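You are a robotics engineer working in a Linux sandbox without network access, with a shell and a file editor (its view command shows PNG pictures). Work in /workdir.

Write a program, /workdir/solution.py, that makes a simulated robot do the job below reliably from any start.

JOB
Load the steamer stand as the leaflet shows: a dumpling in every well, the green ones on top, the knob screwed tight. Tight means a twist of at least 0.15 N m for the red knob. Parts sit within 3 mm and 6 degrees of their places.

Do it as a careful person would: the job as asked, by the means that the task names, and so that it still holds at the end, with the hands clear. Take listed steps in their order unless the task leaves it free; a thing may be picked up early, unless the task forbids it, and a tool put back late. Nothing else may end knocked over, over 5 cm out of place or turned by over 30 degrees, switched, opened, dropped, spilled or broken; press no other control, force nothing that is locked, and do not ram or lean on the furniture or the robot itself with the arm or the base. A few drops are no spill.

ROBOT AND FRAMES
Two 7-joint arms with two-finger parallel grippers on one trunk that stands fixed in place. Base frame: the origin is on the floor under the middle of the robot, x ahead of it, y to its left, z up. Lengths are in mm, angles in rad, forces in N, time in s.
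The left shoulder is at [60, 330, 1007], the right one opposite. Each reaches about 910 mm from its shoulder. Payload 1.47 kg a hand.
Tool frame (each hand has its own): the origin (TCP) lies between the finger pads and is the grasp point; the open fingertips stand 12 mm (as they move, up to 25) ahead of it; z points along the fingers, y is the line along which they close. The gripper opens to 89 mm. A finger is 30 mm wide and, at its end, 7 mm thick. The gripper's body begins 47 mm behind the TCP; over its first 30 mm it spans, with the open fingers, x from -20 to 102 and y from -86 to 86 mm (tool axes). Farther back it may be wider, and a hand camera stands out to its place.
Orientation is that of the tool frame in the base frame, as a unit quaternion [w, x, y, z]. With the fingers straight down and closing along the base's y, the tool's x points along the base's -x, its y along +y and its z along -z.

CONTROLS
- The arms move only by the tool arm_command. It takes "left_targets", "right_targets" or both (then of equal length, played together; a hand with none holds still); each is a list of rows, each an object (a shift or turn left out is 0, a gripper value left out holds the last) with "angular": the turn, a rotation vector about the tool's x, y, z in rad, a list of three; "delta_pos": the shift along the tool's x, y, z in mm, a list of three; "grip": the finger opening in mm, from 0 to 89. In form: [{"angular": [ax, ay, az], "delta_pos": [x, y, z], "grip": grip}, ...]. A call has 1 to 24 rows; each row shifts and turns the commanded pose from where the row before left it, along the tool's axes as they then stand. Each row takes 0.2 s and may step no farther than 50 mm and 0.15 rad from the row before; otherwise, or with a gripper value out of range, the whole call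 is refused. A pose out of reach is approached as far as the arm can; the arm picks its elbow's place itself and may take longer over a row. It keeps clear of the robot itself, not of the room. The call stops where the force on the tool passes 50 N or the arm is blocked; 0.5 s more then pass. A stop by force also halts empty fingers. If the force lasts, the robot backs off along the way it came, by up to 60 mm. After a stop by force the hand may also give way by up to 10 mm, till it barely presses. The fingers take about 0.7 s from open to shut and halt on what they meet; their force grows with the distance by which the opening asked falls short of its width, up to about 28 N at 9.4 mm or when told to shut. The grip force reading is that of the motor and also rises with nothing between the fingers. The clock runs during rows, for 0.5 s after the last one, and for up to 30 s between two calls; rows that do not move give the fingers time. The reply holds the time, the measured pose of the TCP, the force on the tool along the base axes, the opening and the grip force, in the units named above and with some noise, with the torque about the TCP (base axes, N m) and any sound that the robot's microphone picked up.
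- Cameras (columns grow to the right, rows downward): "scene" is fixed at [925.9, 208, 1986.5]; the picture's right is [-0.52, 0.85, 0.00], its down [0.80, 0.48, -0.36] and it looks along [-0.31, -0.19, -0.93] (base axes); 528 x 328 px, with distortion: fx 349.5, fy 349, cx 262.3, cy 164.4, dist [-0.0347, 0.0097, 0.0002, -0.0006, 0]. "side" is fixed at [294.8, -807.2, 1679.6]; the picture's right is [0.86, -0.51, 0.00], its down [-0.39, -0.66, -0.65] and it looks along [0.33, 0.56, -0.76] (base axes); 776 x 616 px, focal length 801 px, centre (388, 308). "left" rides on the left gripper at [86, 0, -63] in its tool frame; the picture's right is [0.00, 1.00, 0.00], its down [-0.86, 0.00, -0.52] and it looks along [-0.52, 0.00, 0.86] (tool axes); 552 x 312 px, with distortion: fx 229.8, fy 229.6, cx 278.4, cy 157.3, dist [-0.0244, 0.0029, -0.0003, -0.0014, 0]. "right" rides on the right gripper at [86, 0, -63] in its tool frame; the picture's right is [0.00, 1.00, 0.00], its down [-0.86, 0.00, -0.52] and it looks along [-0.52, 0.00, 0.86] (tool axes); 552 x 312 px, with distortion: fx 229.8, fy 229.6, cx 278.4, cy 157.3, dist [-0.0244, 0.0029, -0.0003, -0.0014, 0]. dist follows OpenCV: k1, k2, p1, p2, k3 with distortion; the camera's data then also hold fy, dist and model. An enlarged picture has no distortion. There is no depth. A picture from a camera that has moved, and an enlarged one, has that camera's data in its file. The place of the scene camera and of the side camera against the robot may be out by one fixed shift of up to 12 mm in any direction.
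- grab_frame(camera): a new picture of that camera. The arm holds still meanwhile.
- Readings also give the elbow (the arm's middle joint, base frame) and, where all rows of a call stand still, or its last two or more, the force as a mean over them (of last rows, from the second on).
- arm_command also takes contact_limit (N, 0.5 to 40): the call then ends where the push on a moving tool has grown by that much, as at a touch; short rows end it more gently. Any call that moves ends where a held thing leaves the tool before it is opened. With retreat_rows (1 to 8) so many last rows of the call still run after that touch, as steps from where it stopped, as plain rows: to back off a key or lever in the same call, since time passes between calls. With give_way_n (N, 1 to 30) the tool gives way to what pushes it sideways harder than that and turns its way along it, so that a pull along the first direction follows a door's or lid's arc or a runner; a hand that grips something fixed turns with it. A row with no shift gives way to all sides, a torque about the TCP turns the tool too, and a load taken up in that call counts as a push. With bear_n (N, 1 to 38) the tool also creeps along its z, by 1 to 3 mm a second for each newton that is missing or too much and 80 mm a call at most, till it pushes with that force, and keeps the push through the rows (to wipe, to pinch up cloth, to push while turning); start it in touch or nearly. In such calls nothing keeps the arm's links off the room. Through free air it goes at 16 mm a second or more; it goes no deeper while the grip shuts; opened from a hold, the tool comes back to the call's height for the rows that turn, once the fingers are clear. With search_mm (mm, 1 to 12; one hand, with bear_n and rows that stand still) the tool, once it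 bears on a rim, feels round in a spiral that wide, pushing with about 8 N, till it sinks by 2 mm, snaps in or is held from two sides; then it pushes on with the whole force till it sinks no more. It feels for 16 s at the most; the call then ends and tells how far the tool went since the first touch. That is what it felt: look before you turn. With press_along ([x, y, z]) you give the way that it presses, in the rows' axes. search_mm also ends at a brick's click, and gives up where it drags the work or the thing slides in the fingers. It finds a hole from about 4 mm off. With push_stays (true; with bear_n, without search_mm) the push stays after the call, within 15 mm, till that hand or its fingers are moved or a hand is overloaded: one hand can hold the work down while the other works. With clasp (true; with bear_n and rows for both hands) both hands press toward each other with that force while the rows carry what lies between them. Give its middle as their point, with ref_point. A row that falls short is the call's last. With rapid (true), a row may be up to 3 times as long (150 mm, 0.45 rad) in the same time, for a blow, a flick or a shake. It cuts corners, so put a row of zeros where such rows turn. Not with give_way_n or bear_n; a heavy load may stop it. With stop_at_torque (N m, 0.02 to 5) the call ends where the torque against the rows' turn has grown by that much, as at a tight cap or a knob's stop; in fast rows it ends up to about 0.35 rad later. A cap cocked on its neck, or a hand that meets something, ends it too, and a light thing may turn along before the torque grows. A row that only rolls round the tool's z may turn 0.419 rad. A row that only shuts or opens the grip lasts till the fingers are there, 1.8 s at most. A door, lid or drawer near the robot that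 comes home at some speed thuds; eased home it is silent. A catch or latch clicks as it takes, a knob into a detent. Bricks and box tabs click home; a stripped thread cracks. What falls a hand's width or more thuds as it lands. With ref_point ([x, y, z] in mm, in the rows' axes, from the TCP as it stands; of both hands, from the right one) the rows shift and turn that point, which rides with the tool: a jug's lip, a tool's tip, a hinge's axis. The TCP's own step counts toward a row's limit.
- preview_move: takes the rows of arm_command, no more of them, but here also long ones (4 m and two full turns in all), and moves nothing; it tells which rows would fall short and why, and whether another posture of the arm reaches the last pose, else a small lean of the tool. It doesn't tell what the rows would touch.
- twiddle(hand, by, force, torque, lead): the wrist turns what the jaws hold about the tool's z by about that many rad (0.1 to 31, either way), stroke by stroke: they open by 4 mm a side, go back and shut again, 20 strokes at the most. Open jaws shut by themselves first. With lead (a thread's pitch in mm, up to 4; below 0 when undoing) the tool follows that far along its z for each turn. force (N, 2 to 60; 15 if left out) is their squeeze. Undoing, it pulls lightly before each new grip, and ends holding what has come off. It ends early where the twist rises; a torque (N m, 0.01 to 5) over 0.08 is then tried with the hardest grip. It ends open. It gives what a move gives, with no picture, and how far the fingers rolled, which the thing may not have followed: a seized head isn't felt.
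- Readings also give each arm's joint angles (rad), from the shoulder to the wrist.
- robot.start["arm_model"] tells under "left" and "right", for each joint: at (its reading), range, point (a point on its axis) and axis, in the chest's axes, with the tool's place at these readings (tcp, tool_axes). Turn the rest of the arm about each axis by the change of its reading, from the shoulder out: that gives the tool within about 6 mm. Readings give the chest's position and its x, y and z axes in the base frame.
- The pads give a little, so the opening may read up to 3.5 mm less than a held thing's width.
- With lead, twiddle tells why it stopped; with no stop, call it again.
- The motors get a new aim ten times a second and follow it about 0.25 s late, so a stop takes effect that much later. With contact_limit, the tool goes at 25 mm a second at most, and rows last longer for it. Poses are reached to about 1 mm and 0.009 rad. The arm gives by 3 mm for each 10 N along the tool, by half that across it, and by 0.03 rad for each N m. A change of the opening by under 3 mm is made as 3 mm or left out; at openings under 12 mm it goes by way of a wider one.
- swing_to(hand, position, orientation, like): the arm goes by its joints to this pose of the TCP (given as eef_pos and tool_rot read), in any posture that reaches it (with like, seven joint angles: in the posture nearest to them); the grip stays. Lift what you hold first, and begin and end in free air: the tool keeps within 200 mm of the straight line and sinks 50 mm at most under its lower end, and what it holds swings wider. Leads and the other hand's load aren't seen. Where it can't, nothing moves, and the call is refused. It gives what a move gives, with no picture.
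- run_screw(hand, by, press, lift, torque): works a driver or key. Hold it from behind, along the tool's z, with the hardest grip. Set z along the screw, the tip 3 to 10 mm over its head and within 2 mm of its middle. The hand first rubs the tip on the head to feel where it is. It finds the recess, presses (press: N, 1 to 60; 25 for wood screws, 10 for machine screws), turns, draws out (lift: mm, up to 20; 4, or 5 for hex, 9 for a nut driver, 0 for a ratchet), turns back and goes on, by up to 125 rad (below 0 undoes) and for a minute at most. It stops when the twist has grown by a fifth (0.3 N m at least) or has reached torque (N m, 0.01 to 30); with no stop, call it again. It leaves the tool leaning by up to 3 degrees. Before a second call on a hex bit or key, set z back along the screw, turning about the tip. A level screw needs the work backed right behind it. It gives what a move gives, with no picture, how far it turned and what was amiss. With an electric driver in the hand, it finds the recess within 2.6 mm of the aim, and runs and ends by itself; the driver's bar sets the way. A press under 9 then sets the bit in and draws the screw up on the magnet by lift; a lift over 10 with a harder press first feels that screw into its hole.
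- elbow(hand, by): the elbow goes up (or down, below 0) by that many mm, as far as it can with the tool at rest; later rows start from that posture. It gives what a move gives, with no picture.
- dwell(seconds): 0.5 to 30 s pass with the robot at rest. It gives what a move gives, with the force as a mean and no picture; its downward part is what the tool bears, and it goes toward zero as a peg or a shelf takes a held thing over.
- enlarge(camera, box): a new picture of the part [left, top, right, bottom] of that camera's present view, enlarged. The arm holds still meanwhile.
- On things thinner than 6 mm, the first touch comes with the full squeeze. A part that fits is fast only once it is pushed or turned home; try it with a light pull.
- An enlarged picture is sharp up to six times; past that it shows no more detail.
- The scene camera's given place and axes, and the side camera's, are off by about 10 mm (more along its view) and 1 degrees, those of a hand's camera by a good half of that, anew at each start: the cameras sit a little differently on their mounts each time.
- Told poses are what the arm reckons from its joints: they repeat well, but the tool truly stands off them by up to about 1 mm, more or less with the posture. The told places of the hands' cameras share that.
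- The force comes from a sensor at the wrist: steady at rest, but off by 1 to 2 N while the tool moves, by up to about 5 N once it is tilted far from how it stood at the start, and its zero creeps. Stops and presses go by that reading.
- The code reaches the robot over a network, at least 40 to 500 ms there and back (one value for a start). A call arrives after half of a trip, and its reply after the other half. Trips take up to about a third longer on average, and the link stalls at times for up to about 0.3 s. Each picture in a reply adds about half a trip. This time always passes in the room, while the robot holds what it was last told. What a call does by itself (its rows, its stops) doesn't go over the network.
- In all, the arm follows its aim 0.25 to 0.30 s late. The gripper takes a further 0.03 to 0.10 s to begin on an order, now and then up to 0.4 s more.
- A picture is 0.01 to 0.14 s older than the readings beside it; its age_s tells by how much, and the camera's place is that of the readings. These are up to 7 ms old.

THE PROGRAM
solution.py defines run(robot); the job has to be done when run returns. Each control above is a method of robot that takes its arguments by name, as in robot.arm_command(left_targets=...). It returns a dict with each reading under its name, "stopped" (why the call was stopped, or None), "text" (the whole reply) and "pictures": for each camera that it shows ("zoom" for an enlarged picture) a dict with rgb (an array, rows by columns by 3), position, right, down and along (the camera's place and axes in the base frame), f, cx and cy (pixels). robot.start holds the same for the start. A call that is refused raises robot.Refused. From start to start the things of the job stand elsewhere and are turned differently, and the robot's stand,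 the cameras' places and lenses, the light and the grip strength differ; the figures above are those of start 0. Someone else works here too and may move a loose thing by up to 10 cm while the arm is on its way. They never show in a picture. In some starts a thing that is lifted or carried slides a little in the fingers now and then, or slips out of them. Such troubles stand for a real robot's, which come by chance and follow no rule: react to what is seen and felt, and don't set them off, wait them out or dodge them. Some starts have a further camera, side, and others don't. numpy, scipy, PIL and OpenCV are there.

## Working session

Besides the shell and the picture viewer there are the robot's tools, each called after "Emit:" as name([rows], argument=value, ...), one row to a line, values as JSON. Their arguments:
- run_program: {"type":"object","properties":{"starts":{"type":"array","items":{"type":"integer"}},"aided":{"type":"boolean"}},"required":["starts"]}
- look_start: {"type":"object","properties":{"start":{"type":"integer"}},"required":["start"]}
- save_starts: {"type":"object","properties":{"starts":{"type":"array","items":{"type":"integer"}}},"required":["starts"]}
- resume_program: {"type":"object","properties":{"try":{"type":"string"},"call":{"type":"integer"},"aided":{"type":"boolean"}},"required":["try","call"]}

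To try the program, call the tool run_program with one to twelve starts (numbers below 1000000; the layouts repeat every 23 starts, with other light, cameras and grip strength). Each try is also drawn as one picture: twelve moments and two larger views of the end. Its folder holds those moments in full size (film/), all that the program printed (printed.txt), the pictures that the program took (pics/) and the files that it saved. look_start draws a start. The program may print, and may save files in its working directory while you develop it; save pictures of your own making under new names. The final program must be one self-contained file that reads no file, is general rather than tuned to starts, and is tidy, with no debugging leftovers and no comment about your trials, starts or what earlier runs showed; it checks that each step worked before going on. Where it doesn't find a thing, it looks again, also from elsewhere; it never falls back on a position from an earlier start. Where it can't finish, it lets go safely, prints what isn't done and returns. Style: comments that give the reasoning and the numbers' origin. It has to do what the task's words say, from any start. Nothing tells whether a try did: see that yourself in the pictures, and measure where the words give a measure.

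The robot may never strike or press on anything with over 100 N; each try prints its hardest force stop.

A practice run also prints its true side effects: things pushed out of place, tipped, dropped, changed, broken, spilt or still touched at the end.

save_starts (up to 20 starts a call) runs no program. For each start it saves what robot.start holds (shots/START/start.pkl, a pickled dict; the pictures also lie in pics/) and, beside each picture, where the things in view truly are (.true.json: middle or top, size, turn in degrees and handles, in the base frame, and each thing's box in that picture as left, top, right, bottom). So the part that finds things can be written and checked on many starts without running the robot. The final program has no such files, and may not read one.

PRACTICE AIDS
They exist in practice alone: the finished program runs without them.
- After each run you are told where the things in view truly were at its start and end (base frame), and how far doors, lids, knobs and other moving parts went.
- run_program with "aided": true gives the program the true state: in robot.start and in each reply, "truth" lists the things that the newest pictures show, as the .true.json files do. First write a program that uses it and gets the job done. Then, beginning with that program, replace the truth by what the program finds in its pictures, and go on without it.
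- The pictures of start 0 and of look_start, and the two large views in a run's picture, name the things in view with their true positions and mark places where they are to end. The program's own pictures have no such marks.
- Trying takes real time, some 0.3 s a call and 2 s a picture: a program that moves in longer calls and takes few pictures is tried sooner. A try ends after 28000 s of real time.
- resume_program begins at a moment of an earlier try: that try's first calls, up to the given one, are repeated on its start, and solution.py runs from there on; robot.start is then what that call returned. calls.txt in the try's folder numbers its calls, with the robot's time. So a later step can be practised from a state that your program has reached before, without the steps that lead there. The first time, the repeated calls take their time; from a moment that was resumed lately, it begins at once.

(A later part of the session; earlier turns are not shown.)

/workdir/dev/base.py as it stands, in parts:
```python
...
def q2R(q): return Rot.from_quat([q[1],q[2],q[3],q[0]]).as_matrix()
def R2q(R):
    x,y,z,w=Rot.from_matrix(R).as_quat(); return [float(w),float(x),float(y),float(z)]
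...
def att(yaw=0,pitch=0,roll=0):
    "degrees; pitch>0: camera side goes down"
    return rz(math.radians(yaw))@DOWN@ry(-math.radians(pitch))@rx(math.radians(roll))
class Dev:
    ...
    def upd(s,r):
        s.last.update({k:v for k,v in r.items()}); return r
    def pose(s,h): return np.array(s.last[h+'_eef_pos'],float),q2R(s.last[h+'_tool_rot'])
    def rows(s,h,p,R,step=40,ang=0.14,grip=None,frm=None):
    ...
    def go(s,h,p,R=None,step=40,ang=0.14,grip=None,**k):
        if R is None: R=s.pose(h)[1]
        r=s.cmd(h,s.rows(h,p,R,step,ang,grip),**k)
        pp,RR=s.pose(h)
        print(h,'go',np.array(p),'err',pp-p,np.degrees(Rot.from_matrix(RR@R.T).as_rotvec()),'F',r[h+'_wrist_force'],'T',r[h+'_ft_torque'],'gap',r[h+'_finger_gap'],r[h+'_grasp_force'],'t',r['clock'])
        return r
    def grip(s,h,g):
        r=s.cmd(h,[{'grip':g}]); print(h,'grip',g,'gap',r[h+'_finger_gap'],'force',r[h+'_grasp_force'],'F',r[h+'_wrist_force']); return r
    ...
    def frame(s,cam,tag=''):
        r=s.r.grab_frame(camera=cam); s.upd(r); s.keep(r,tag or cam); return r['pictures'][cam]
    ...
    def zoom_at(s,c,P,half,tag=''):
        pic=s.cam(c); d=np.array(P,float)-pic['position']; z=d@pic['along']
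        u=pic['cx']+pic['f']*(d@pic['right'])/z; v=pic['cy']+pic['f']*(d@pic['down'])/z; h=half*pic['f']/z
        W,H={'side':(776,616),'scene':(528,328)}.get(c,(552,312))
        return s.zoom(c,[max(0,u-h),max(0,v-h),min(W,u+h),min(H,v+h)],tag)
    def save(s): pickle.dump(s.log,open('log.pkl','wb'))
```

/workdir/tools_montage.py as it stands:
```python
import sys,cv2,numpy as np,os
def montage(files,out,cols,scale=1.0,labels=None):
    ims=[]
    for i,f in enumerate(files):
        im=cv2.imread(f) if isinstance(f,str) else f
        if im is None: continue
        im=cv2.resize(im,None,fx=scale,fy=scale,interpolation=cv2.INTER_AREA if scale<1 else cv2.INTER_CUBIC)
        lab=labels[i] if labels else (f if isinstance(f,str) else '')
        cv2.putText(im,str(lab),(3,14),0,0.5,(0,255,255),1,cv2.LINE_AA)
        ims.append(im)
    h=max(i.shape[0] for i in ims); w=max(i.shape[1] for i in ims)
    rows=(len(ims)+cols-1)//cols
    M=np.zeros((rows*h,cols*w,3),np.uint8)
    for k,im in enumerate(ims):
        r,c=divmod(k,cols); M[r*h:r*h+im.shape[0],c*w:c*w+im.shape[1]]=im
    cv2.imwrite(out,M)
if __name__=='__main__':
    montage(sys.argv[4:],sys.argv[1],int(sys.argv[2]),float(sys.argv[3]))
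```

Emit:
run_program(starts=[0])

```text
start 0: the program crashed; ended at 9 s after 6 calls; force stops 0; side effects: none; picture: runs/005_start0/film.png
truly, at the start (base frame, mm): steamer stand middle [578.0, 40.0, 853.0], turned -90.0 degrees; short spacer middle [521.0, -64.0, 780.0], turned 129.0 degrees; steamer plate middle [631.0, 582.0, 777.0], turned -67.0 degrees; wheat dumpling middle [630.0, -151.0, 783.0], turned 73.0 degrees; wheat dumpling middle [559.0, -291.0, 783.0], turned 71.0 degrees; wheat dumpling middle [487.0, -151.0, 783.0], turned 104.0 degrees; wheat dumpling middle [655.0, -218.0, 783.0], turned 77.0 degrees; long spacer middle [444.0, -7.0, 788.0], turned 24.0 degrees; steamer plate middle [516.0, 352.0, 777.0], turned -70.0 degrees; wheat dumpling middle [557.0, -358.0, 783.0], turned 71.0 degrees; wheat dumpling middle [622.0, -377.0, 783.0], turned 96.0 degrees; wheat dumpling middle [663.0, -315.0, 783.0], turned -125.0 degrees; wheat dumpling middle [559.0, -146.0, 783.0], turned -101.0 degrees; long spacer middle [603.0, -70.0, 788.0], turned -90.0 degrees; steamer plate middle [600.0, 204.0, 777.0], turned -50.0 degrees; spinach dumpling middle [693.0, -405.0, 779.0], turned 142.0 degrees
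truly, at the end (base frame, mm): steamer stand middle [578.0, 40.0, 853.0], turned -90.0 degrees; short spacer middle [521.0, -64.0, 780.0], turned 129.0 degrees; steamer plate middle [631.0, 582.0, 777.0], turned -67.0 degrees; wheat dumpling middle [630.0, -151.0, 783.0], turned 73.0 degrees; wheat dumpling middle [559.0, -291.0, 783.0], turned 71.0 degrees; wheat dumpling middle [487.0, -151.0, 783.0], turned 104.0 degrees; wheat dumpling middle [655.0, -218.0, 783.0], turned 77.0 degrees; long spacer middle [444.0, -7.0, 788.0], turned 24.0 degrees; steamer plate middle [516.0, 352.0, 777.0], turned -70.0 degrees; wheat dumpling middle [557.0, -358.0, 783.0], turned 71.0 degrees; wheat dumpling middle [622.0, -377.0, 783.0], turned 96.0 degrees; wheat dumpling middle [663.0, -315.0, 783.0], turned -125.0 degrees; wheat dumpling middle [559.0, -146.0, 783.0], turned -101.0 degrees; long spacer middle [603.0, -70.0, 788.0], turned -90.0 degrees; steamer plate middle [600.0, 204.0, 777.0], turned -50.0 degrees; spinach dumpling middle [693.0, -405.0, 779.0], turned 142.0 degrees
t_ft_torque: [-0.02, -0.02, 0.0]
left_finger_gap: 88.8
left_grasp_force: 0.1
left_joint angles: [0.616, -0.218, 0.049, 1.991, 0.01, 1.368, -2.482]
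left_elbow: [49.1, 334.9, 1304.2]
right_eef_pos: [449.8, -199.9, 1049.9]
right_tool_rot: [0.0, 0.001, 1.0, 0.0]
right_wrist_force: [0.0, 0.1, -0.5]
right_ft_torque: [-0.02, 0.0, -0.01]
right_finger_gap: 88.8
right_grasp_force: 0.3
right_joint angles: [1.117, -0.311, -0.688, 2.04, -0.201, 1.349, -2.642]
right_elbow: [68.0, -390.1, 1298.1]
right joints allow a turn about the tool's z of: [5.76, -1.222]
chest position: [0.0, -0.0, 1007.0]
chest axes: [[1.0, 0.0, 0.0], [0.0, 1.0, 0.0], [0.0, 0.0, 1.0]]
dict_keys(['stopped', 'text', 'clock', 'left_eef_pos', 'left_tool_rot', 'left_wrist_force', 'left_ft_torque', 'left_finger_gap', 'left_grasp_force', 'left_joint angles', 'left_elbow', 'right_eef_pos', 'right_tool_rot', 'right_wrist_force', 'right_ft_torque', 'right_finger_gap', 'right_grasp_force', 'right_joint angles', 'right_elbow', "right joints allow a turn about the tool's z of", 'chest position', 'chest axes', 'pictures']) [] 1.126387119293213
left go [ 450  150 1100] err [-6.5 -6.1 -2.7] [ 0.08 -0.08  7.87] F [-0.2, -0.3, 0.2] T [0.04, -0.04, 0.0] gap 88.8 0.1 t 5.5
left go [ 450  100 1130] err [ -6.4  42.5 -31.5] [-57.2   -3.97   7.18] F [-0.1, -0.1, 0.1] T [0.01, -0.02, 0.0] gap 88.8 0.1 t 7.0
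right go [ 450 -200 1050] err [-0.9  0.1  0.4] [ 0.   -0.11 -0.11] F [0.1, -0.2, -0.3] T [0.02, 0.02, 0.0] gap 88.8 0.1 t 7.8
right grip 89 gap 88.8 force 0.1 F [0.0, -0.1, -0.3]
Traceback (most recent call last):
  File "solution.py", line 75, in run
    d.zoom_at('left',[450,-200,1130],130)
    ~~~~~~~~~^^^^^^^^^^^^^^^^^^^^^^^^^^^^
  File "solution.py", line 62, in zoom_at
    return s.zoom(c,[max(0,u-h),max(0,v-h),min(W,u+h),min(H,v+h)],tag)
           ~~~~~~^^^^^^^^^^^^^^^^^^^^^^^^^^^^^^^^^^^^^^^^^^^^^^^^^^^^^
  File "solution.py", line 50, in zoom
    r=s.r.enlarge(camera=cam,box=[int(round(b)) for b in box]); s.upd(r); s.keep(r,tag or cam); return r['pictures']['zoom']
Refused: 372 is not a number from 0 to 312
```

```bash
cd /workdir; head -c 600 runs/005_start0/printed.txt; cat runs/005_start0/calls.txt; cat > dev/e1.py <<'E'
def run(robot):
    d=Dev(robot)
    r=d.go('right',[450,-200,1050],att(0))
    r=d.go('left',[450,150,1100],att(-90)); print(r['text'])
    print(robot.preview_move(left_targets=d.rows('left',[450,100,1130],att(-90,-59),step=4000,ang=6))['text'])
    print(robot.preview_move(left_targets=d.rows('left',[450,100,1130],att(-90,59),step=4000,ang=6)))
    r=d.go('left',[450,250,1100],att(-90)); print(r['text'])
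    r=d.go('left',[450,200,1100],att(-90,-50)); print(r['text'])
    for yaw in (0,90):
        d.go('right',[450,-200,1050],att(-yaw))
        for g in (89,20,0):
            d.grip('right',g)
            try: d.zoom_at('left',[450,-200,1130],130)
            except Exception as e: print(e)
    r=d.frame('left'); 
    r=robot.preview_move(right_targets=[{'delta_pos':[0,0,900]}]); print(r['text'])
    r=robot.dwell(seconds=1); print(r['text'])
    d.save()
E
cat dev/base.py dev/e1.py > solution.py
```

```text
right go [ 450 -200 1050] err [-0.2  0.1 -0.1] [ 0.    0.   -0.11] F [0.0, 0.1, -0.5] T [-0.02, 0.0, -0.01] gap 88.8 0.3 t 1.6
clock: 1.6
left_eef_pos: [385.3, 72.3, 1064.6]
left_tool_rot: [0.0, 0.0, 1.0, 0.0]
left_wrist_force: [-0.1, 0.1, 0.2]
left_ft_torque: [-0.02, -0.02, 0.0]
left_finger_gap: 88.8
left_grasp_force: 0.1
left_joint angles: [0.616, -0.218, 0.049, 1.991, 0.01, 1.368, -2.482]
left_elbow: [49.1, 334.9, 1304.2]
right_eef_pos: [449.8, -199.9, 1049.9]
right_tool_rot: [0.0, 0.001, 1.0, 0.0]
right_wrist_force: [0.0, 0.1, -0.5]
right_ft_torque: [-0.02, 0.0, -0.01]
right_finger_gap: 881 1.6 s arm_command
2 5.5 s arm_command
3 7.0 s arm_command
4 7.8 s arm_command
5 8.6 s arm_command
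```

Emit:
run_program(starts=[0], aided=true)

```text
start 0: the program ran to its end; ended at 21 s after 23 calls; force stops 0; side effects: none; picture: runs/006_start0/film.png
truly, at the start (base frame, mm): steamer stand middle [578.0, 40.0, 853.0], turned -90.0 degrees; short spacer middle [521.0, -64.0, 780.0], turned 129.0 degrees; steamer plate middle [631.0, 582.0, 777.0], turned -67.0 degrees; wheat dumpling middle [630.0, -151.0, 783.0], turned 73.0 degrees; wheat dumpling middle [559.0, -291.0, 783.0], turned 71.0 degrees; wheat dumpling middle [487.0, -151.0, 783.0], turned 104.0 degrees; wheat dumpling middle [655.0, -218.0, 783.0], turned 77.0 degrees; long spacer middle [444.0, -7.0, 788.0], turned 24.0 degrees; steamer plate middle [516.0, 352.0, 777.0], turned -70.0 degrees; wheat dumpling middle [557.0, -358.0, 783.0], turned 71.0 degrees; wheat dumpling middle [622.0, -377.0, 783.0], turned 96.0 degrees; wheat dumpling middle [663.0, -315.0, 783.0], turned -125.0 degrees; wheat dumpling middle [559.0, -146.0, 783.0], turned -101.0 degrees; long spacer middle [603.0, -70.0, 788.0], turned -90.0 degrees; steamer plate middle [600.0, 204.0, 777.0], turned -50.0 degrees; spinach dumpling middle [693.0, -405.0, 779.0], turned 142.0 degrees
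truly, at the end (base frame, mm): steamer stand middle [578.0, 40.0, 853.0], turned -90.0 degrees; short spacer middle [521.0, -64.0, 780.0], turned 129.0 degrees; steamer plate middle [631.0, 582.0, 777.0], turned -67.0 degrees; wheat dumpling middle [630.0, -151.0, 783.0], turned 73.0 degrees; wheat dumpling middle [559.0, -291.0, 783.0], turned 71.0 degrees; wheat dumpling middle [487.0, -151.0, 783.0], turned 104.0 degrees; wheat dumpling middle [655.0, -218.0, 783.0], turned 77.0 degrees; long spacer middle [444.0, -7.0, 788.0], turned 24.0 degrees; steamer plate middle [516.0, 352.0, 777.0], turned -70.0 degrees; wheat dumpling middle [557.0, -358.0, 783.0], turned 71.0 degrees; wheat dumpling middle [622.0, -377.0, 783.0], turned 96.0 degrees; wheat dumpling middle [663.0, -315.0, 783.0], turned -125.0 degrees; wheat dumpling middle [559.0, -146.0, 783.0], turned -101.0 degrees; long spacer middle [603.0, -70.0, 788.0], turned -90.0 degrees; steamer plate middle [600.0, 204.0, 777.0], turned -50.0 degrees; spinach dumpling middle [693.0, -405.0, 779.0], turned 142.0 degrees
left_finger_gap: 88.8
left_grasp_force: 0.1
left_joint angles: [2.962, -1.642, -0.449, 1.691, -1.491, 2.695, -3.06]
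left_elbow: [354.8, 360.9, 1032.9]
left hand out of reach, approached as far as the arm can: row 1 (row 1: the arm would meet the robot's body; short by 8.0 mm and 0.122 rad)
right_eef_pos: [450.5, -200.1, 1050.2]
right_tool_rot: [0.001, 0.001, 1.0, 0.0]
right_wrist_force: [-0.4, -0.1, 0.0]
right_ft_torque: [0.0, -0.05, 0.01]
right_finger_gap: 88.8
right_grasp_force: 0.1
right_joint angles: [1.115, -0.309, -0.688, 2.04, -0.199, 1.347, -2.642]
right_elbow: [68.0, -390.1, 1298.1]
left joints allow a turn about the tool's z of: [0.0, -6.283]
chest position: [0.0, -0.0, 1007.0]
chest axes: [[1.0, 0.0, 0.0], [0.0, 1.0, 0.0], [0.0, 0.0, 1.0]]
right go [ 450 -200 1050] err [-0.9  0.1  0.2] [ 0.   -0.11 -0.11] F [-0.3, -0.3, -0.2] T [0.04, -0.03, 0.01] gap 88.8 0.1 t 8.7
right grip 89 gap 88.8 force 0.0 F [-0.4, -0.2, 0.1]
363 is not a number from 0 to 312
right grip 20 gap 19.5 force 0.2 F [-0.4, -0.2, -0.1]
363 is not a number from 0 to 312
right grip 0 gap 0.0 force 22.3 F [-0.3, -0.3, -0.1]
363 is not a number from 0 to 312
right go [ 450 -200 1050] err [ 0.7  0.2 -0.4] [-0.08  0.24 -0.  ] F [0.2, -0.4, -0.4] T [0.05, 0.04, 0.01] gap 0.0 22.2 t 14.9
right grip 89 gap 88.8 force 0.1 F [0.0, -0.2, -0.1]
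363 is not a number from 0 to 312
right grip 20 gap 19.5 force 0.1 F [0.0, -0.1, 0.0]
363 is not a number from 0 to 312
right grip 0 gap 0.0 force 23.0 F [0.1, -0.2, 0.1]
363 is not a number from 0 to 312
right hand would fall short: row 1 (row 1: joint 2 at its end (1 is at the shoulder); short by 90.0 mm and 0.0 rad; no clear posture reaches the last pose from here)
clock: 20.7
left_eef_pos: [444.3, 146.5, 1097.7]
left_tool_rot: [0.0, 0.657, 0.754, 0.001]
left_wrist_force: [0.1, 0.0, 0.2]
left_mean force: [0.02, 0.01, 0.02]
left_ft_torque: [0.0, 0.0, 0.0]
left_finger_gap: 88.8
left_grasp_force: 0.0
left_joint angles: [2.962, -1.642, -0.449, 1.691, -1.491, 2.693, -3.06]
left_elbow: [354.8, 360.9, 1032.9]
right_eef_pos: [450.8, -199.9, 1049.7]
right_tool_rot: [-0.001, 0.706, 0.708, -0.002]
right_wrist_force: [0.0, -0.1, -0.1]
right_mean force: [0.04, -0.18, 0.0]
right_ft_torque: [0.01, 0.01, 0.01]
right_finger_gap: 0.0
right_grasp_force: 22.7
right_joint angles: [0.904, -0.262, -0.513, 2.037, -0.131, 1.339, -1.138]
right_elbow: [61.0, -371.1, 1301.9]
chest position: [0.0, -0.0, 1007.0]
chest axes: [[1.0, 0.0, 0.0], [0.0, 1.0, 0.0], [0.0, 0.0, 1.0]]
```

```bash
cd /workdir; grep -n "hand would\|allow\|out of reach\|fall short\|reach" runs/006_start0/printed.txt | cut -c1-400; cat > dev/e1.py <<'E'
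def run(robot):
    d=Dev(robot)
    c=robot.start['pictures']['side']
    P=c['position']+620*c['along']+60*c['right']+60*c['down']
    v=(P-c['position']); v/=np.linalg.norm(v)
    z=c['right']-v*(v@c['right']); z/=np.linalg.norm(z)
    for name,R in (('front',np.column_stack([v,np.cross(z,v),z])),('side',np.column_stack([np.cross(v,z),v,z])),('side2',np.column_stack([np.cross(-v,z),-v,z]))):
        try:
            r=d.upd(robot.swing_to(hand='right',position=P.tolist(),orientation=R2q(R))); print(r['text'])
        except Exception as e:
            print(name,e); continue
        for g in (89,45,20,0):
            d.grip('right',g)
            d.zoom_at('side',P-60*z,110,name+str(g))
            if g==20: d.zoom_at('side',P-110*z,200,name+'wide'); d.zoom_at('side',P-15*z,50,name+'tip')
            if name!='front' and g==20: break
    d.save()
E
cat dev/base.py dev/e1.py > solution.py
```

```text
12:left hand out of reach, approached as far as the arm can: row 12 (row 12: joint 7 at its end (1 is at the shoulder); short by 9.0 mm and 0.14 rad)
21:left joints allow a turn about the tool's z of: [0.0, -6.283]
24:left hand would fall short: row 1 (row 1: the arm would meet the robot's body; short by 53.0 mm and 0.995 rad; another posture of the arm reaches the last pose)
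25:{'stopped': None, 'text': "left hand would fall short: row 1 (row 1: the arm would meet the robot's body; short by 51.0 mm and 0.96 rad; another posture of the arm reaches the last pose)", 'left hand would fall short': "row 1 (row 1: the arm would meet the robot's body; short by 51.0 mm and 0.96 rad; another posture of the arm reaches the last pose)", 'truth': [{'name': 'steamer stand', 'centre
36:left hand out of reach, approached as far as the arm can: row 1 (row 1: the arm would meet the robot's body; short by 32.0 mm and 0.035 rad)
45:left joints allow a turn about the tool's z of: [0.0, -6.283]
58:left hand out of reach, approached as far as the arm can: row 1 (row 1: the arm would meet the robot's body; short by 8.0 mm and 0.122 rad)
67:left joints allow a turn about the tool's z of: [0.0, -6.283]
84:right hand would fall short: row 1 (row 1: joint 2 at its end (1 is at the shoulder); short by 90.0 mm and 0.0 rad; no clear posture reaches the last pose from here)
```

Emit:
run_program(starts=[0], aided=true)

```text
start 0: the program ran to its end; ended at 22 s after 29 calls; force stops 0; side effects: none; picture: runs/007_start0/film.png
truly, at the start (base frame, mm): steamer stand middle [578.0, 40.0, 853.0], turned -90.0 degrees; short spacer middle [521.0, -64.0, 780.0], turned 129.0 degrees; steamer plate middle [631.0, 582.0, 777.0], turned -67.0 degrees; wheat dumpling middle [630.0, -151.0, 783.0], turned 73.0 degrees; wheat dumpling middle [559.0, -291.0, 783.0], turned 71.0 degrees; wheat dumpling middle [487.0, -151.0, 783.0], turned 104.0 degrees; wheat dumpling middle [655.0, -218.0, 783.0], turned 77.0 degrees; long spacer middle [444.0, -7.0, 788.0], turned 24.0 degrees; steamer plate middle [516.0, 352.0, 777.0], turned -70.0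 degrees; wheat dumpling middle [557.0, -358.0, 783.0], turned 71.0 degrees; wheat dumpling middle [622.0, -377.0, 783.0], turned 96.0 degrees; wheat dumpling middle [663.0, -315.0, 783.0], turned -125.0 degrees; wheat dumpling middle [559.0, -146.0, 783.0], turned -101.0 degrees; long spacer middle [603.0, -70.0, 788.0], turned -90.0 degrees; steamer plate middle [600.0, 204.0, 777.0], turned -50.0 degrees; spinach dumpling middle [693.0, -405.0, 779.0], turned 142.0 degrees
truly, at the end (base frame, mm): steamer stand middle [578.0, 40.0, 853.0], turned -90.0 degrees; short spacer middle [521.0, -64.0, 780.0], turned 129.0 degrees; steamer plate middle [631.0, 582.0, 777.0], turned -67.0 degrees; wheat dumpling middle [630.0, -151.0, 783.0], turned 73.0 degrees; wheat dumpling middle [559.0, -291.0, 783.0], turned 71.0 degrees; wheat dumpling middle [487.0, -151.0, 783.0], turned 104.0 degrees; wheat dumpling middle [655.0, -218.0, 783.0], turned 77.0 degrees; long spacer middle [444.0, -7.0, 788.0], turned 24.0 degrees; steamer plate middle [516.0, 352.0, 777.0], turned -70.0 degrees; wheat dumpling middle [557.0, -358.0, 783.0], turned 71.0 degrees; wheat dumpling middle [622.0, -377.0, 783.0], turned 96.0 degrees; wheat dumpling middle [663.0, -315.0, 783.0], turned -125.0 degrees; wheat dumpling middle [559.0, -146.0, 783.0], turned -101.0 degrees; long spacer middle [603.0, -70.0, 788.0], turned -90.0 degrees; steamer plate middle [600.0, 204.0, 777.0], turned -50.0 degrees; spinach dumpling middle [693.0, -405.0, 779.0], turned 142.0 degrees
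r_gap: 88.8
left_grasp_force: 0.1
left_joint angles: [0.616, -0.218, 0.049, 1.991, 0.01, 1.368, -2.482]
left_elbow: [49.1, 334.9, 1304.2]
right_eef_pos: [525.5, -530.9, 1167.5]
right_tool_rot: [0.735, 0.381, 0.561, 0.008]
right_wrist_force: [1.0, -2.0, 2.5]
right_ft_torque: [0.16, 0.38, 0.22]
right_finger_gap: 88.8
right_grasp_force: 0.1
right_joint angles: [0.311, -0.599, -0.583, 2.531, -2.601, 0.728, -0.182]
right_elbow: [-54.0, -396.8, 1273.8]
chest position: [0.0, -0.0, 1007.0]
chest axes: [[1.0, 0.0, 0.0], [0.0, 1.0, 0.0], [0.0, 0.0, 1.0]]
right grip 89 gap 88.8 force 0.1 F [1.1, -2.0, 2.7]
right grip 45 gap 45.1 force 0.0 F [1.1, -1.9, 2.5]
right grip 20 gap 20.3 force 0.1 F [1.0, -2.0, 2.5]
right grip 0 gap 0.0 force 21.5 F [1.1, -2.0, 2.5]
clock: 10.3
left_eef_pos: [385.3, 72.3, 1064.5]
left_tool_rot: [0.0, 0.0, 1.0, 0.0]
left_wrist_force: [-0.1, -0.2, -0.1]
left_ft_torque: [0.03, -0.02, 0.01]
left_finger_gap: 88.8
left_grasp_force: 0.1
left_joint angles: [0.616, -0.218, 0.049, 1.991, 0.01, 1.368, -2.482]
left_elbow: [49.1, 334.9, 1304.2]
right_eef_pos: [526.5, -530.6, 1167.6]
right_tool_rot: [0.526, -0.127, 0.666, -0.513]
right_wrist_force: [1.0, -1.8, 2.5]
right_ft_torque: [0.17, 0.38, 0.2]
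right_finger_gap: 0.0
right_grasp_force: 20.6
right_joint angles: [-0.03, -0.504, -0.286, 2.503, -2.642, 0.632, -1.545]
right_elbow: [-38.0, -342.0, 1288.0]
chest position: [0.0, -0.0, 1007.0]
chest axes: [[1.0, 0.0, 0.0], [0.0, 1.0, 0.0], [0.0, 0.0, 1.0]]
right grip 89 gap 88.8 force 0.1 F [0.9, -1.9, 2.4]
right grip 45 gap 45.1 force 0.1 F [0.9, -2.0, 2.5]
right grip 20 gap 20.3 force 0.1 F [0.9, -1.9, 2.7]
clock: 18.3
left_eef_pos: [385.3, 72.2, 1064.6]
left_tool_rot: [0.0, 0.0, 1.0, 0.0]
left_wrist_force: [0.0, -0.2, 0.2]
left_ft_torque: [0.03, 0.0, 0.0]
left_finger_gap: 88.8
left_grasp_force: 0.1
left_joint angles: [0.616, -0.218, 0.049, 1.991, 0.01, 1.368, -2.482]
left_elbow: [49.1, 334.9, 1304.2]
right_eef_pos: [526.5, -530.7, 1167.8]
right_tool_rot: [0.514, 0.665, 0.129, 0.527]
right_wrist_force: [0.8, -2.1, 2.6]
right_ft_torque: [0.17, 0.4, 0.25]
right_finger_gap: 20.3
right_grasp_force: 0.0
right_joint angles: [0.288, -0.588, -0.564, 2.527, -2.613, 0.717, 1.412]
right_elbow: [-52.0, -392.1, 1275.0]
chest position: [0.0, -0.0, 1007.0]
chest axes: [[1.0, 0.0, 0.0], [0.0, 1.0, 0.0], [0.0, 0.0, 1.0]]
right grip 89 gap 88.8 force 0.0 F [0.8, -2.4, 2.4]
right grip 45 gap 44.8 force 0.0 F [0.8, -2.2, 2.3]
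right grip 20 gap 20.0 force 0.0 F [0.7, -2.3, 2.4]
```

```bash
cd /workdir; ls runs/007_start0; cat > dev/g1.py <<'E'
import sys,pickle; sys.path.insert(0,'/workdir'); sys.path.insert(0,'/workdir/dev')
from base import *
from tools_montage import montage
L=pickle.load(open('runs/007_start0/log.pkl','rb'))
def proj(pic,P):
    d=np.atleast_2d(P)-pic['position']; z=d@pic['along']
    return np.stack([pic['cx']+pic['f']*(d@pic['right'])/z,pic['cy']+pic['f']*(d@pic['down'])/z],-1)
ims=[];labs=[]
for e in L:
    if e['tag'] not in ('front89','front20','front0','side20','sidewide','frontwide'): continue
    p=np.array(e['state']['right_eef_pos']);R=q2R(e['state']['right_tool_rot']);pic=e['pic']
    # rectify onto the tool's mid plane, 3 px per mm
    s=3 if 'wide' not in e['tag'] else 1.8
    zz,aa=np.meshgrid((np.arange(750)-630)/s,(np.arange(660)-330)/s)
    ax=R[:,1] if 'front' in e['tag'] else R[:,0]
    P=p+zz[...,None]*R[:,2]+aa[...,None]*ax
    uv=proj(pic,P.reshape(-1,3)).reshape(660,750,2).astype(np.float32)
    im=cv2.remap(pic['rgb'][...,::-1].copy(),uv[...,0],uv[...,1],cv2.INTER_LINEAR)
    im=(255*(im/255)**0.6).astype(np.uint8)
    for k in range(-340,41,20):
        x=int(630+k*s); cv2.line(im,(x,0),(x,660),(255,255,0) if k==0 else (120,120,0),1); cv2.putText(im,str(k),(x,650),0,0.33,(0,0,255))
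    for k in range(-180,181,20):
        y=int(330+k*s); cv2.line(im,(0,y),(750,y),(255,255,0) if k==0 else (120,120,0),1); cv2.putText(im,str(k),(715,y),0,0.33,(0,0,255))
    ims.append(im);labs.append(e['tag'])
montage(ims,'tmp/m1.png',3,1,labs)
E
python3 dev/g1.py
```

```text
calls.txt
film
film.png
log.pkl
pics
printed.txt
solution.py
```

View /workdir/tmp/m1.png

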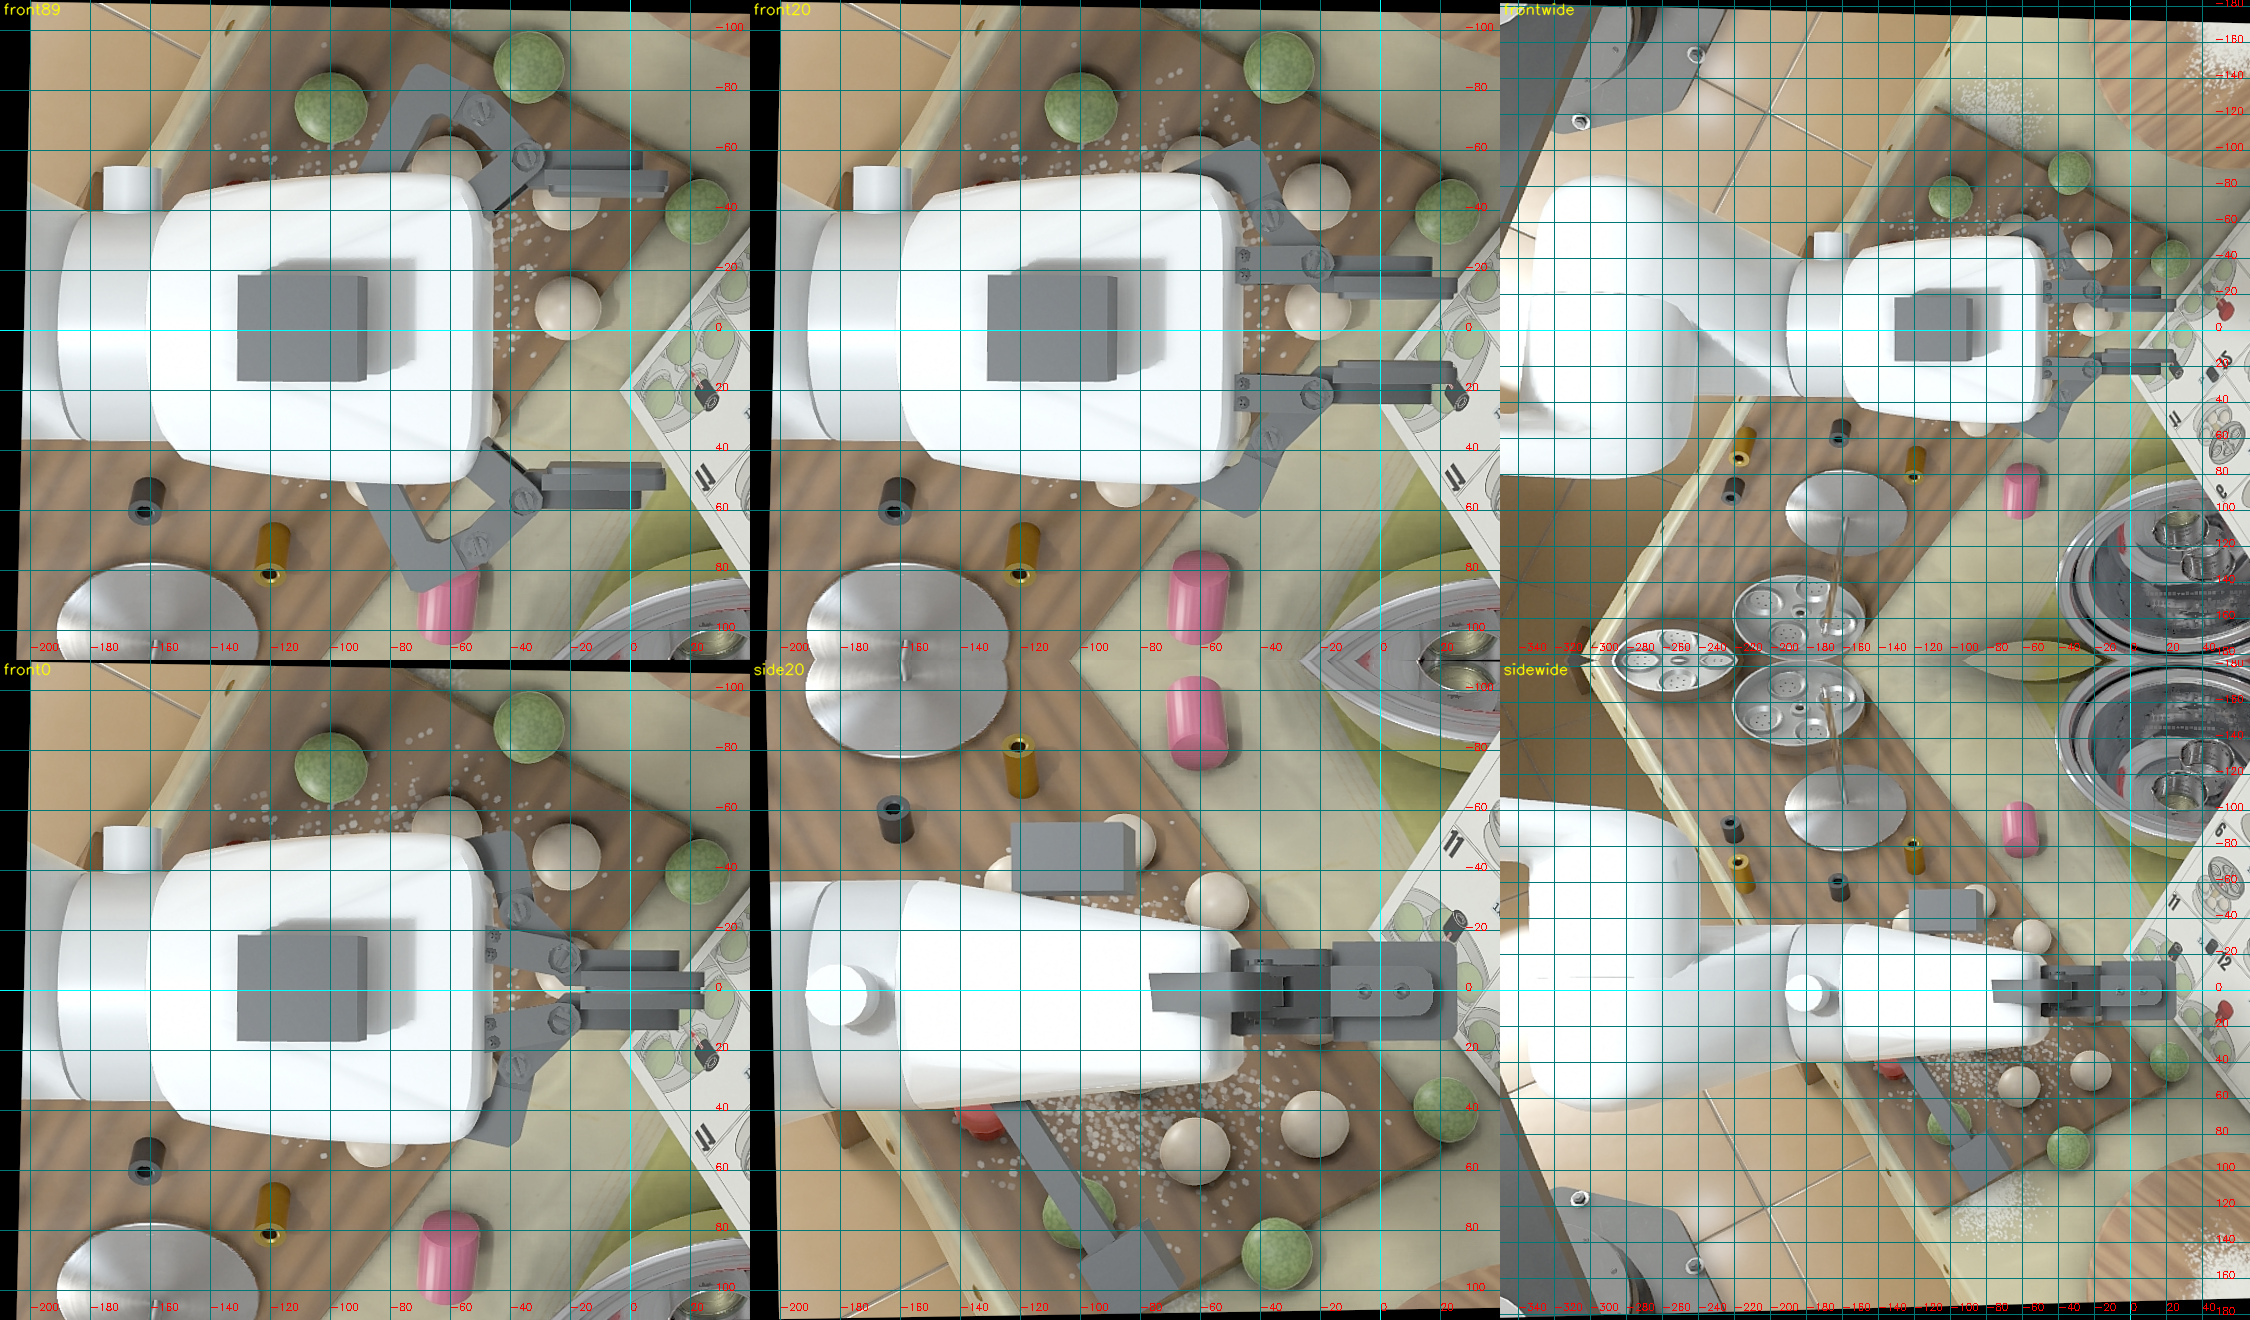

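```bash
cd /workdir; cat > dev/kin.py <<'E'
class Kin:
    def __init__(s,m,chest=(0,0,1007)):
        s.at=np.array(m['at']); s.rng=np.array(m['range']); s.pt=np.array(m['point'],float)+chest; s.ax=np.array(m['axis'],float)
        s.ax/=np.linalg.norm(s.ax,axis=1)[:,None]
        s.tcp=np.array(m['tcp'],float)+chest; s.R=np.array(m['tool_axes'],float).T
    def fk(s,q):
        R=np.eye(3); t=np.zeros(3); P=[];A=[]
        Rs=Rot.from_rotvec(s.ax*(q-s.at)[:,None]).as_matrix()
        for i in range(7):
            P.append(R@s.pt[i]+t); A.append(R@s.ax[i])
            t=t+R@(s.pt[i]-Rs[i]@s.pt[i]); R=R@Rs[i]
        return R@s.tcp+t,R@s.R,np.array(P),np.array(A)
E
python3 - <<'E'
import sys,pickle; sys.path.insert(0,'dev')
exec(open('dev/base.py').read()); exec(open('dev/kin.py').read())
s=pickle.load(open('shots/0/start.pkl','rb'))
for h in('left','right'):
    k=Kin(s['arm_model'][h])
    p,R,P,A=k.fk(np.zeros(7)); print(h,p,'\n',R,'\n',P,'\n',A)
k=Kin(s['arm_model']['right'])
print(k.fk(np.array([0.311, -0.599, -0.583, 2.531, -2.601, 0.728, -0.182]))[0])
E
cat > dev/e2.py <<'E'
def look(d,h,P,dist,yaw=0,tilt=0):
    "camera looks at P from dist, tilt degrees off the vertical"
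    R=att(yaw,tilt-31.1); a=R@[-.517,0,.856]
    d.go(h,np.array(P)-dist*a-R@[86,0,-63],R)
def run(robot):
    d=Dev(robot)
    T=robot.start['truth']
    for t in T:
        if 'dumpling' in t['name'] and (t['tilt'] or t['name'][0]=='s'):
            P=np.array(t['centre']); print(t)
            for tilt,yaw in ((20,-20),(65,-20),(65,-70)):
                d.go('right',d.pose('right')[0]*[1,1,0]+[0,0,930])
                look(d,'right',P,210,yaw,tilt)
                d.zoom_at('right',P,26,f"{t['name']} T{t['tilt']} y{t['yaw']}"); d.log[-1]['truth']=t
    d.save()
E
cat dev/base.py dev/e2.py > solution.py
```

```text
left [ -40.79  329.91 1889.25] 
 [[-1.  0.  0.]
 [-0. -1.  0.]
 [-0.  0.  1.]] 
 [[  60.    330.   1007.  ]
 [  60.    330.   1007.  ]
 [  60.03  330.04 1299.96]
 [ 112.55  329.97 1299.99]
 [  35.08  329.98 1642.49]
 [  35.08  329.98 1642.49]
 [ -40.87  329.94 1739.45]] 
 [[ 0.  0. -1.]
 [ 0.  1.  0.]
 [-0. -0. -1.]
 [ 0.  1. -0.]
 [-0. -0. -1.]
 [ 0.  1. -0.]
 [-0. -0. -1.]]
right [ -40.93 -330.01 1889.2 ] 
 [[-1. -0.  0.]
 [ 0. -1. -0.]
 [ 0. -0.  1.]] 
 [[  60.   -330.   1007.  ]
 [  60.   -330.   1007.  ]
 [  60.06 -329.97 1300.  ]
 [ 112.56 -330.04 1299.96]
 [  35.11 -330.   1642.44]
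 [  35.11 -330.   1642.44]
 [ -40.93 -330.06 1739.4 ]] 
 [[ 0.  0.  1.]
 [-0.  1.  0.]
 [ 0. -0.  1.]
 [-0.  1.  0.]
 [ 0. -0.  1.]
 [-0.  1.  0.]
 [ 0. -0.  1.]]
[ 525.6  -530.87 1167.35]
```

Emit:
run_program(starts=[4], aided=true)

```text
start 4: the program ran to its end; ended at 41 s after 27 calls; force stops 0; side effects: st foot is still touched; picture: runs/008_start4/film.png
truly, at the start (base frame, mm): steamer stand middle [678.0, 40.0, 853.0], turned -90.0 degrees; short spacer middle [570.0, 128.0, 780.0], turned 157.0 degrees; steamer plate middle [673.0, 587.0, 777.0], turned 150.0 degrees; wheat dumpling middle [573.0, -135.0, 783.0], turned -103.0 degrees; wheat dumpling middle [659.0, -291.0, 783.0], turned 71.0 degrees; wheat dumpling middle [550.0, -58.0, 783.0], turned -153.0 degrees; wheat dumpling middle [695.0, -479.0, 774.0], turned 16.0 degrees; long spacer middle [551.0, 25.0, 788.0], turned -97.0 degrees; steamer plate middle [616.0, 352.0, 777.0], turned -70.0 degrees; wheat dumpling middle [608.0, -79.0, 783.0], turned 87.0 degrees; wheat dumpling middle [727.0, -216.0, 783.0], turned 164.0 degrees; wheat dumpling middle [598.0, -439.0, 779.0], turned 148.0 degrees; wheat dumpling middle [668.0, -138.0, 783.0], turned 164.0 degrees; long spacer middle [607.0, -204.0, 788.0], turned -145.0 degrees; steamer plate middle [700.0, 204.0, 777.0], turned -50.0 degrees; spinach dumpling middle [731.0, -151.0, 783.0], turned 42.0 degrees
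truly, at the end (base frame, mm): steamer stand middle [678.0, 40.0, 853.0], turned -90.0 degrees; short spacer middle [570.0, 128.0, 780.0], turned 157.0 degrees; steamer plate middle [673.0, 587.0, 777.0], turned 150.0 degrees; wheat dumpling middle [573.0, -135.0, 783.0], turned -103.0 degrees; wheat dumpling middle [659.0, -291.0, 783.0], turned 71.0 degrees; wheat dumpling middle [550.0, -58.0, 783.0], turned -153.0 degrees; wheat dumpling middle [695.0, -479.0, 774.0], turned 16.0 degrees; long spacer middle [551.0, 25.0, 788.0], turned -97.0 degrees; steamer plate middle [616.0, 352.0, 777.0], turned -70.0 degrees; wheat dumpling middle [608.0, -79.0, 783.0], turned 87.0 degrees; wheat dumpling middle [727.0, -216.0, 783.0], turned 164.0 degrees; wheat dumpling middle [598.0, -439.0, 779.0], turned 148.0 degrees; wheat dumpling middle [668.0, -138.0, 783.0], turned 164.0 degrees; long spacer middle [607.0, -204.0, 788.0], turned -145.0 degrees; steamer plate middle [700.0, 204.0, 777.0], turned -50.0 degrees; spinach dumpling middle [731.0, -151.0, 783.0], turned 42.0 degrees
1.0] T [0.0, 0.0, -0.01] gap 88.8 0.0 t 4.6
right go [ 695.9 -478.3  930. ] err [-2.  -0.3  0.2] [-0.31 -0.29 -0.21] F [0.1, 0.0, 0.2] T [0.0, 0.0, 0.0] gap 88.8 0.0 t 6.7
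right go [ 616.2  -450.32  858.32] err [ 0.2  -1.18  0.18] [-0.38 -0.03 -0.1 ] F [1.2, -0.4, -0.9] T [0.01, 0.1, 0.0] gap 88.8 0.2 t 9.0
right go [ 616.4 -451.5  930. ] err [1.  0.2 0. ] [0.15 0.2  0.02] F [1.2, -0.8, -0.6] T [0.08, 0.11, 0.04] gap 88.8 0.0 t 10.8
right go [ 666.32 -400.2   858.32] err [ 0.18  1.2  -0.22] [ 0.43 -0.09  0.4 ] F [2.2, -0.4, -1.4] T [-0.06, 0.23, -0.13] gap 88.8 0.0 t 13.2
{'name': 'wheat dumpling', 'centre': [598.0, -439.0, 779.0], 'size': [38.0, 38.0, 29.0], 'yaw': 148.0, 'tilt': 71, 'foot_top_z': [750.0, 807.0]}
right go [ 666.5 -399.   930. ] err [-0.6 -0.5  0.7] [-0.08  0.02 -0.18] F [2.0, -0.6, -1.5] T [-0.07, 0.21, -0.11] gap 88.8 0.1 t 14.9
right go [ 598.31 -439.11  897.92] err [ 0.29 -0.29 -0.32] [-0.13 -0.25  0.11] F [0.3, -0.7, 0.3] T [0.08, 0.01, -0.02] gap 88.8 0.0 t 17.5
right go [ 598.6 -439.4  930. ] err [0. 0. 0.] [-0.02  0.01 -0.24] F [0.2, -0.5, 0.3] T [0.05, 0.0, 0.0] gap 88.8 0.1 t 19.1
right go [ 519.2  -410.32  863.32] err [-0.    0.62  0.58] [-0.15  0.04 -0.04] F [0.6, -0.2, -0.4] T [0.02, 0.05, 0.01] gap 88.8 0.1 t 21.4
right go [ 519.2 -409.7  930. ] err [-0.1 -0.8 -0.1] [0.13 0.09 0.03] F [1.3, -0.5, -0.6] T [0.05, 0.13, 0.01] gap 88.8 0.2 t 23.1
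right go [ 569.32 -360.2   863.32] err [-0.32  0.6  -0.72] [ 0.06  0.22 -0.06] F [2.7, -0.2, -1.5] T [-0.11, 0.29, -0.18] gap 88.8 0.1 t 25.5
{'name': 'spinach dumpling', 'centre': [731.0, -151.0, 783.0], 'size': [38.0, 38.0, 29.0], 'yaw': 42.0, 'tilt': 0, 'foot_top_z': [769.0, 798.0]}
right go [ 569.  -359.6  930. ] err [-0.2  0.2  1.2] [ 0.11 -0.17  0.23] F [2.2, -0.5, -1.3] T [-0.06, 0.23, -0.14] gap 88.8 0.0 t 27.4
right go [ 731.31 -151.11  901.92] err [-14.41 -17.79   1.68] [-3.1  -2.91 -4.  ] F [0.1, 0.1, 0.0] T [-0.02, 0.01, 0.0] gap 88.8 0.1 t 30.4
right go [ 716.9 -168.9  930. ] err [ -1.6  -0.1 -18.7] [0. 0. 0.] F [0.5, -0.2, -0.1] T [0.03, 0.07, -0.01] gap 88.8 0.1 t 31.9
right go [ 652.2  -122.32  867.32] err [ 0.7  -0.68  0.58] [0.31 0.1  0.11] F [1.5, -0.5, -0.7] T [0.04, 0.15, 0.01] gap 88.8 0.0 t 35.0
right go [ 652.9 -123.   930. ] err [-0.2 -0.3 -0.1] [-0.11  0.02 -0.03] F [1.1, 0.0, -0.6] T [-0.01, 0.11, -0.02] gap 88.8 0.0 t 37.6
right go [702.32 -72.2  867.32] err [-0.62  0.9  -0.72] [-0.03  0.15  0.05] F [1.2, -0.4, -1.9] T [-0.15, 0.19, -0.03] gap 88.8 0.0 t 40.0
```

```bash
cd /workdir; cat > dev/show.py <<'E'
import sys,pickle; sys.path.insert(0,'/workdir')
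from tools_montage import montage
L=pickle.load(open(sys.argv[1]+'/log.pkl','rb'))
cols=int(sys.argv[2]); sc=float(sys.argv[3]) if len(sys.argv)>3 else 1
sel=eval(sys.argv[4]) if len(sys.argv)>4 else range(len(L))
sel=[i for i in sel if i<len(L)]
montage([L[i]['pic']['rgb'][...,::-1].copy() for i in sel],'/workdir/tmp/m1.png',cols,sc,[f"{i} {L[i]['tag']}" for i in sel])
E
python3 dev/show.py runs/008_start4 3
```

```text
(no output)
```

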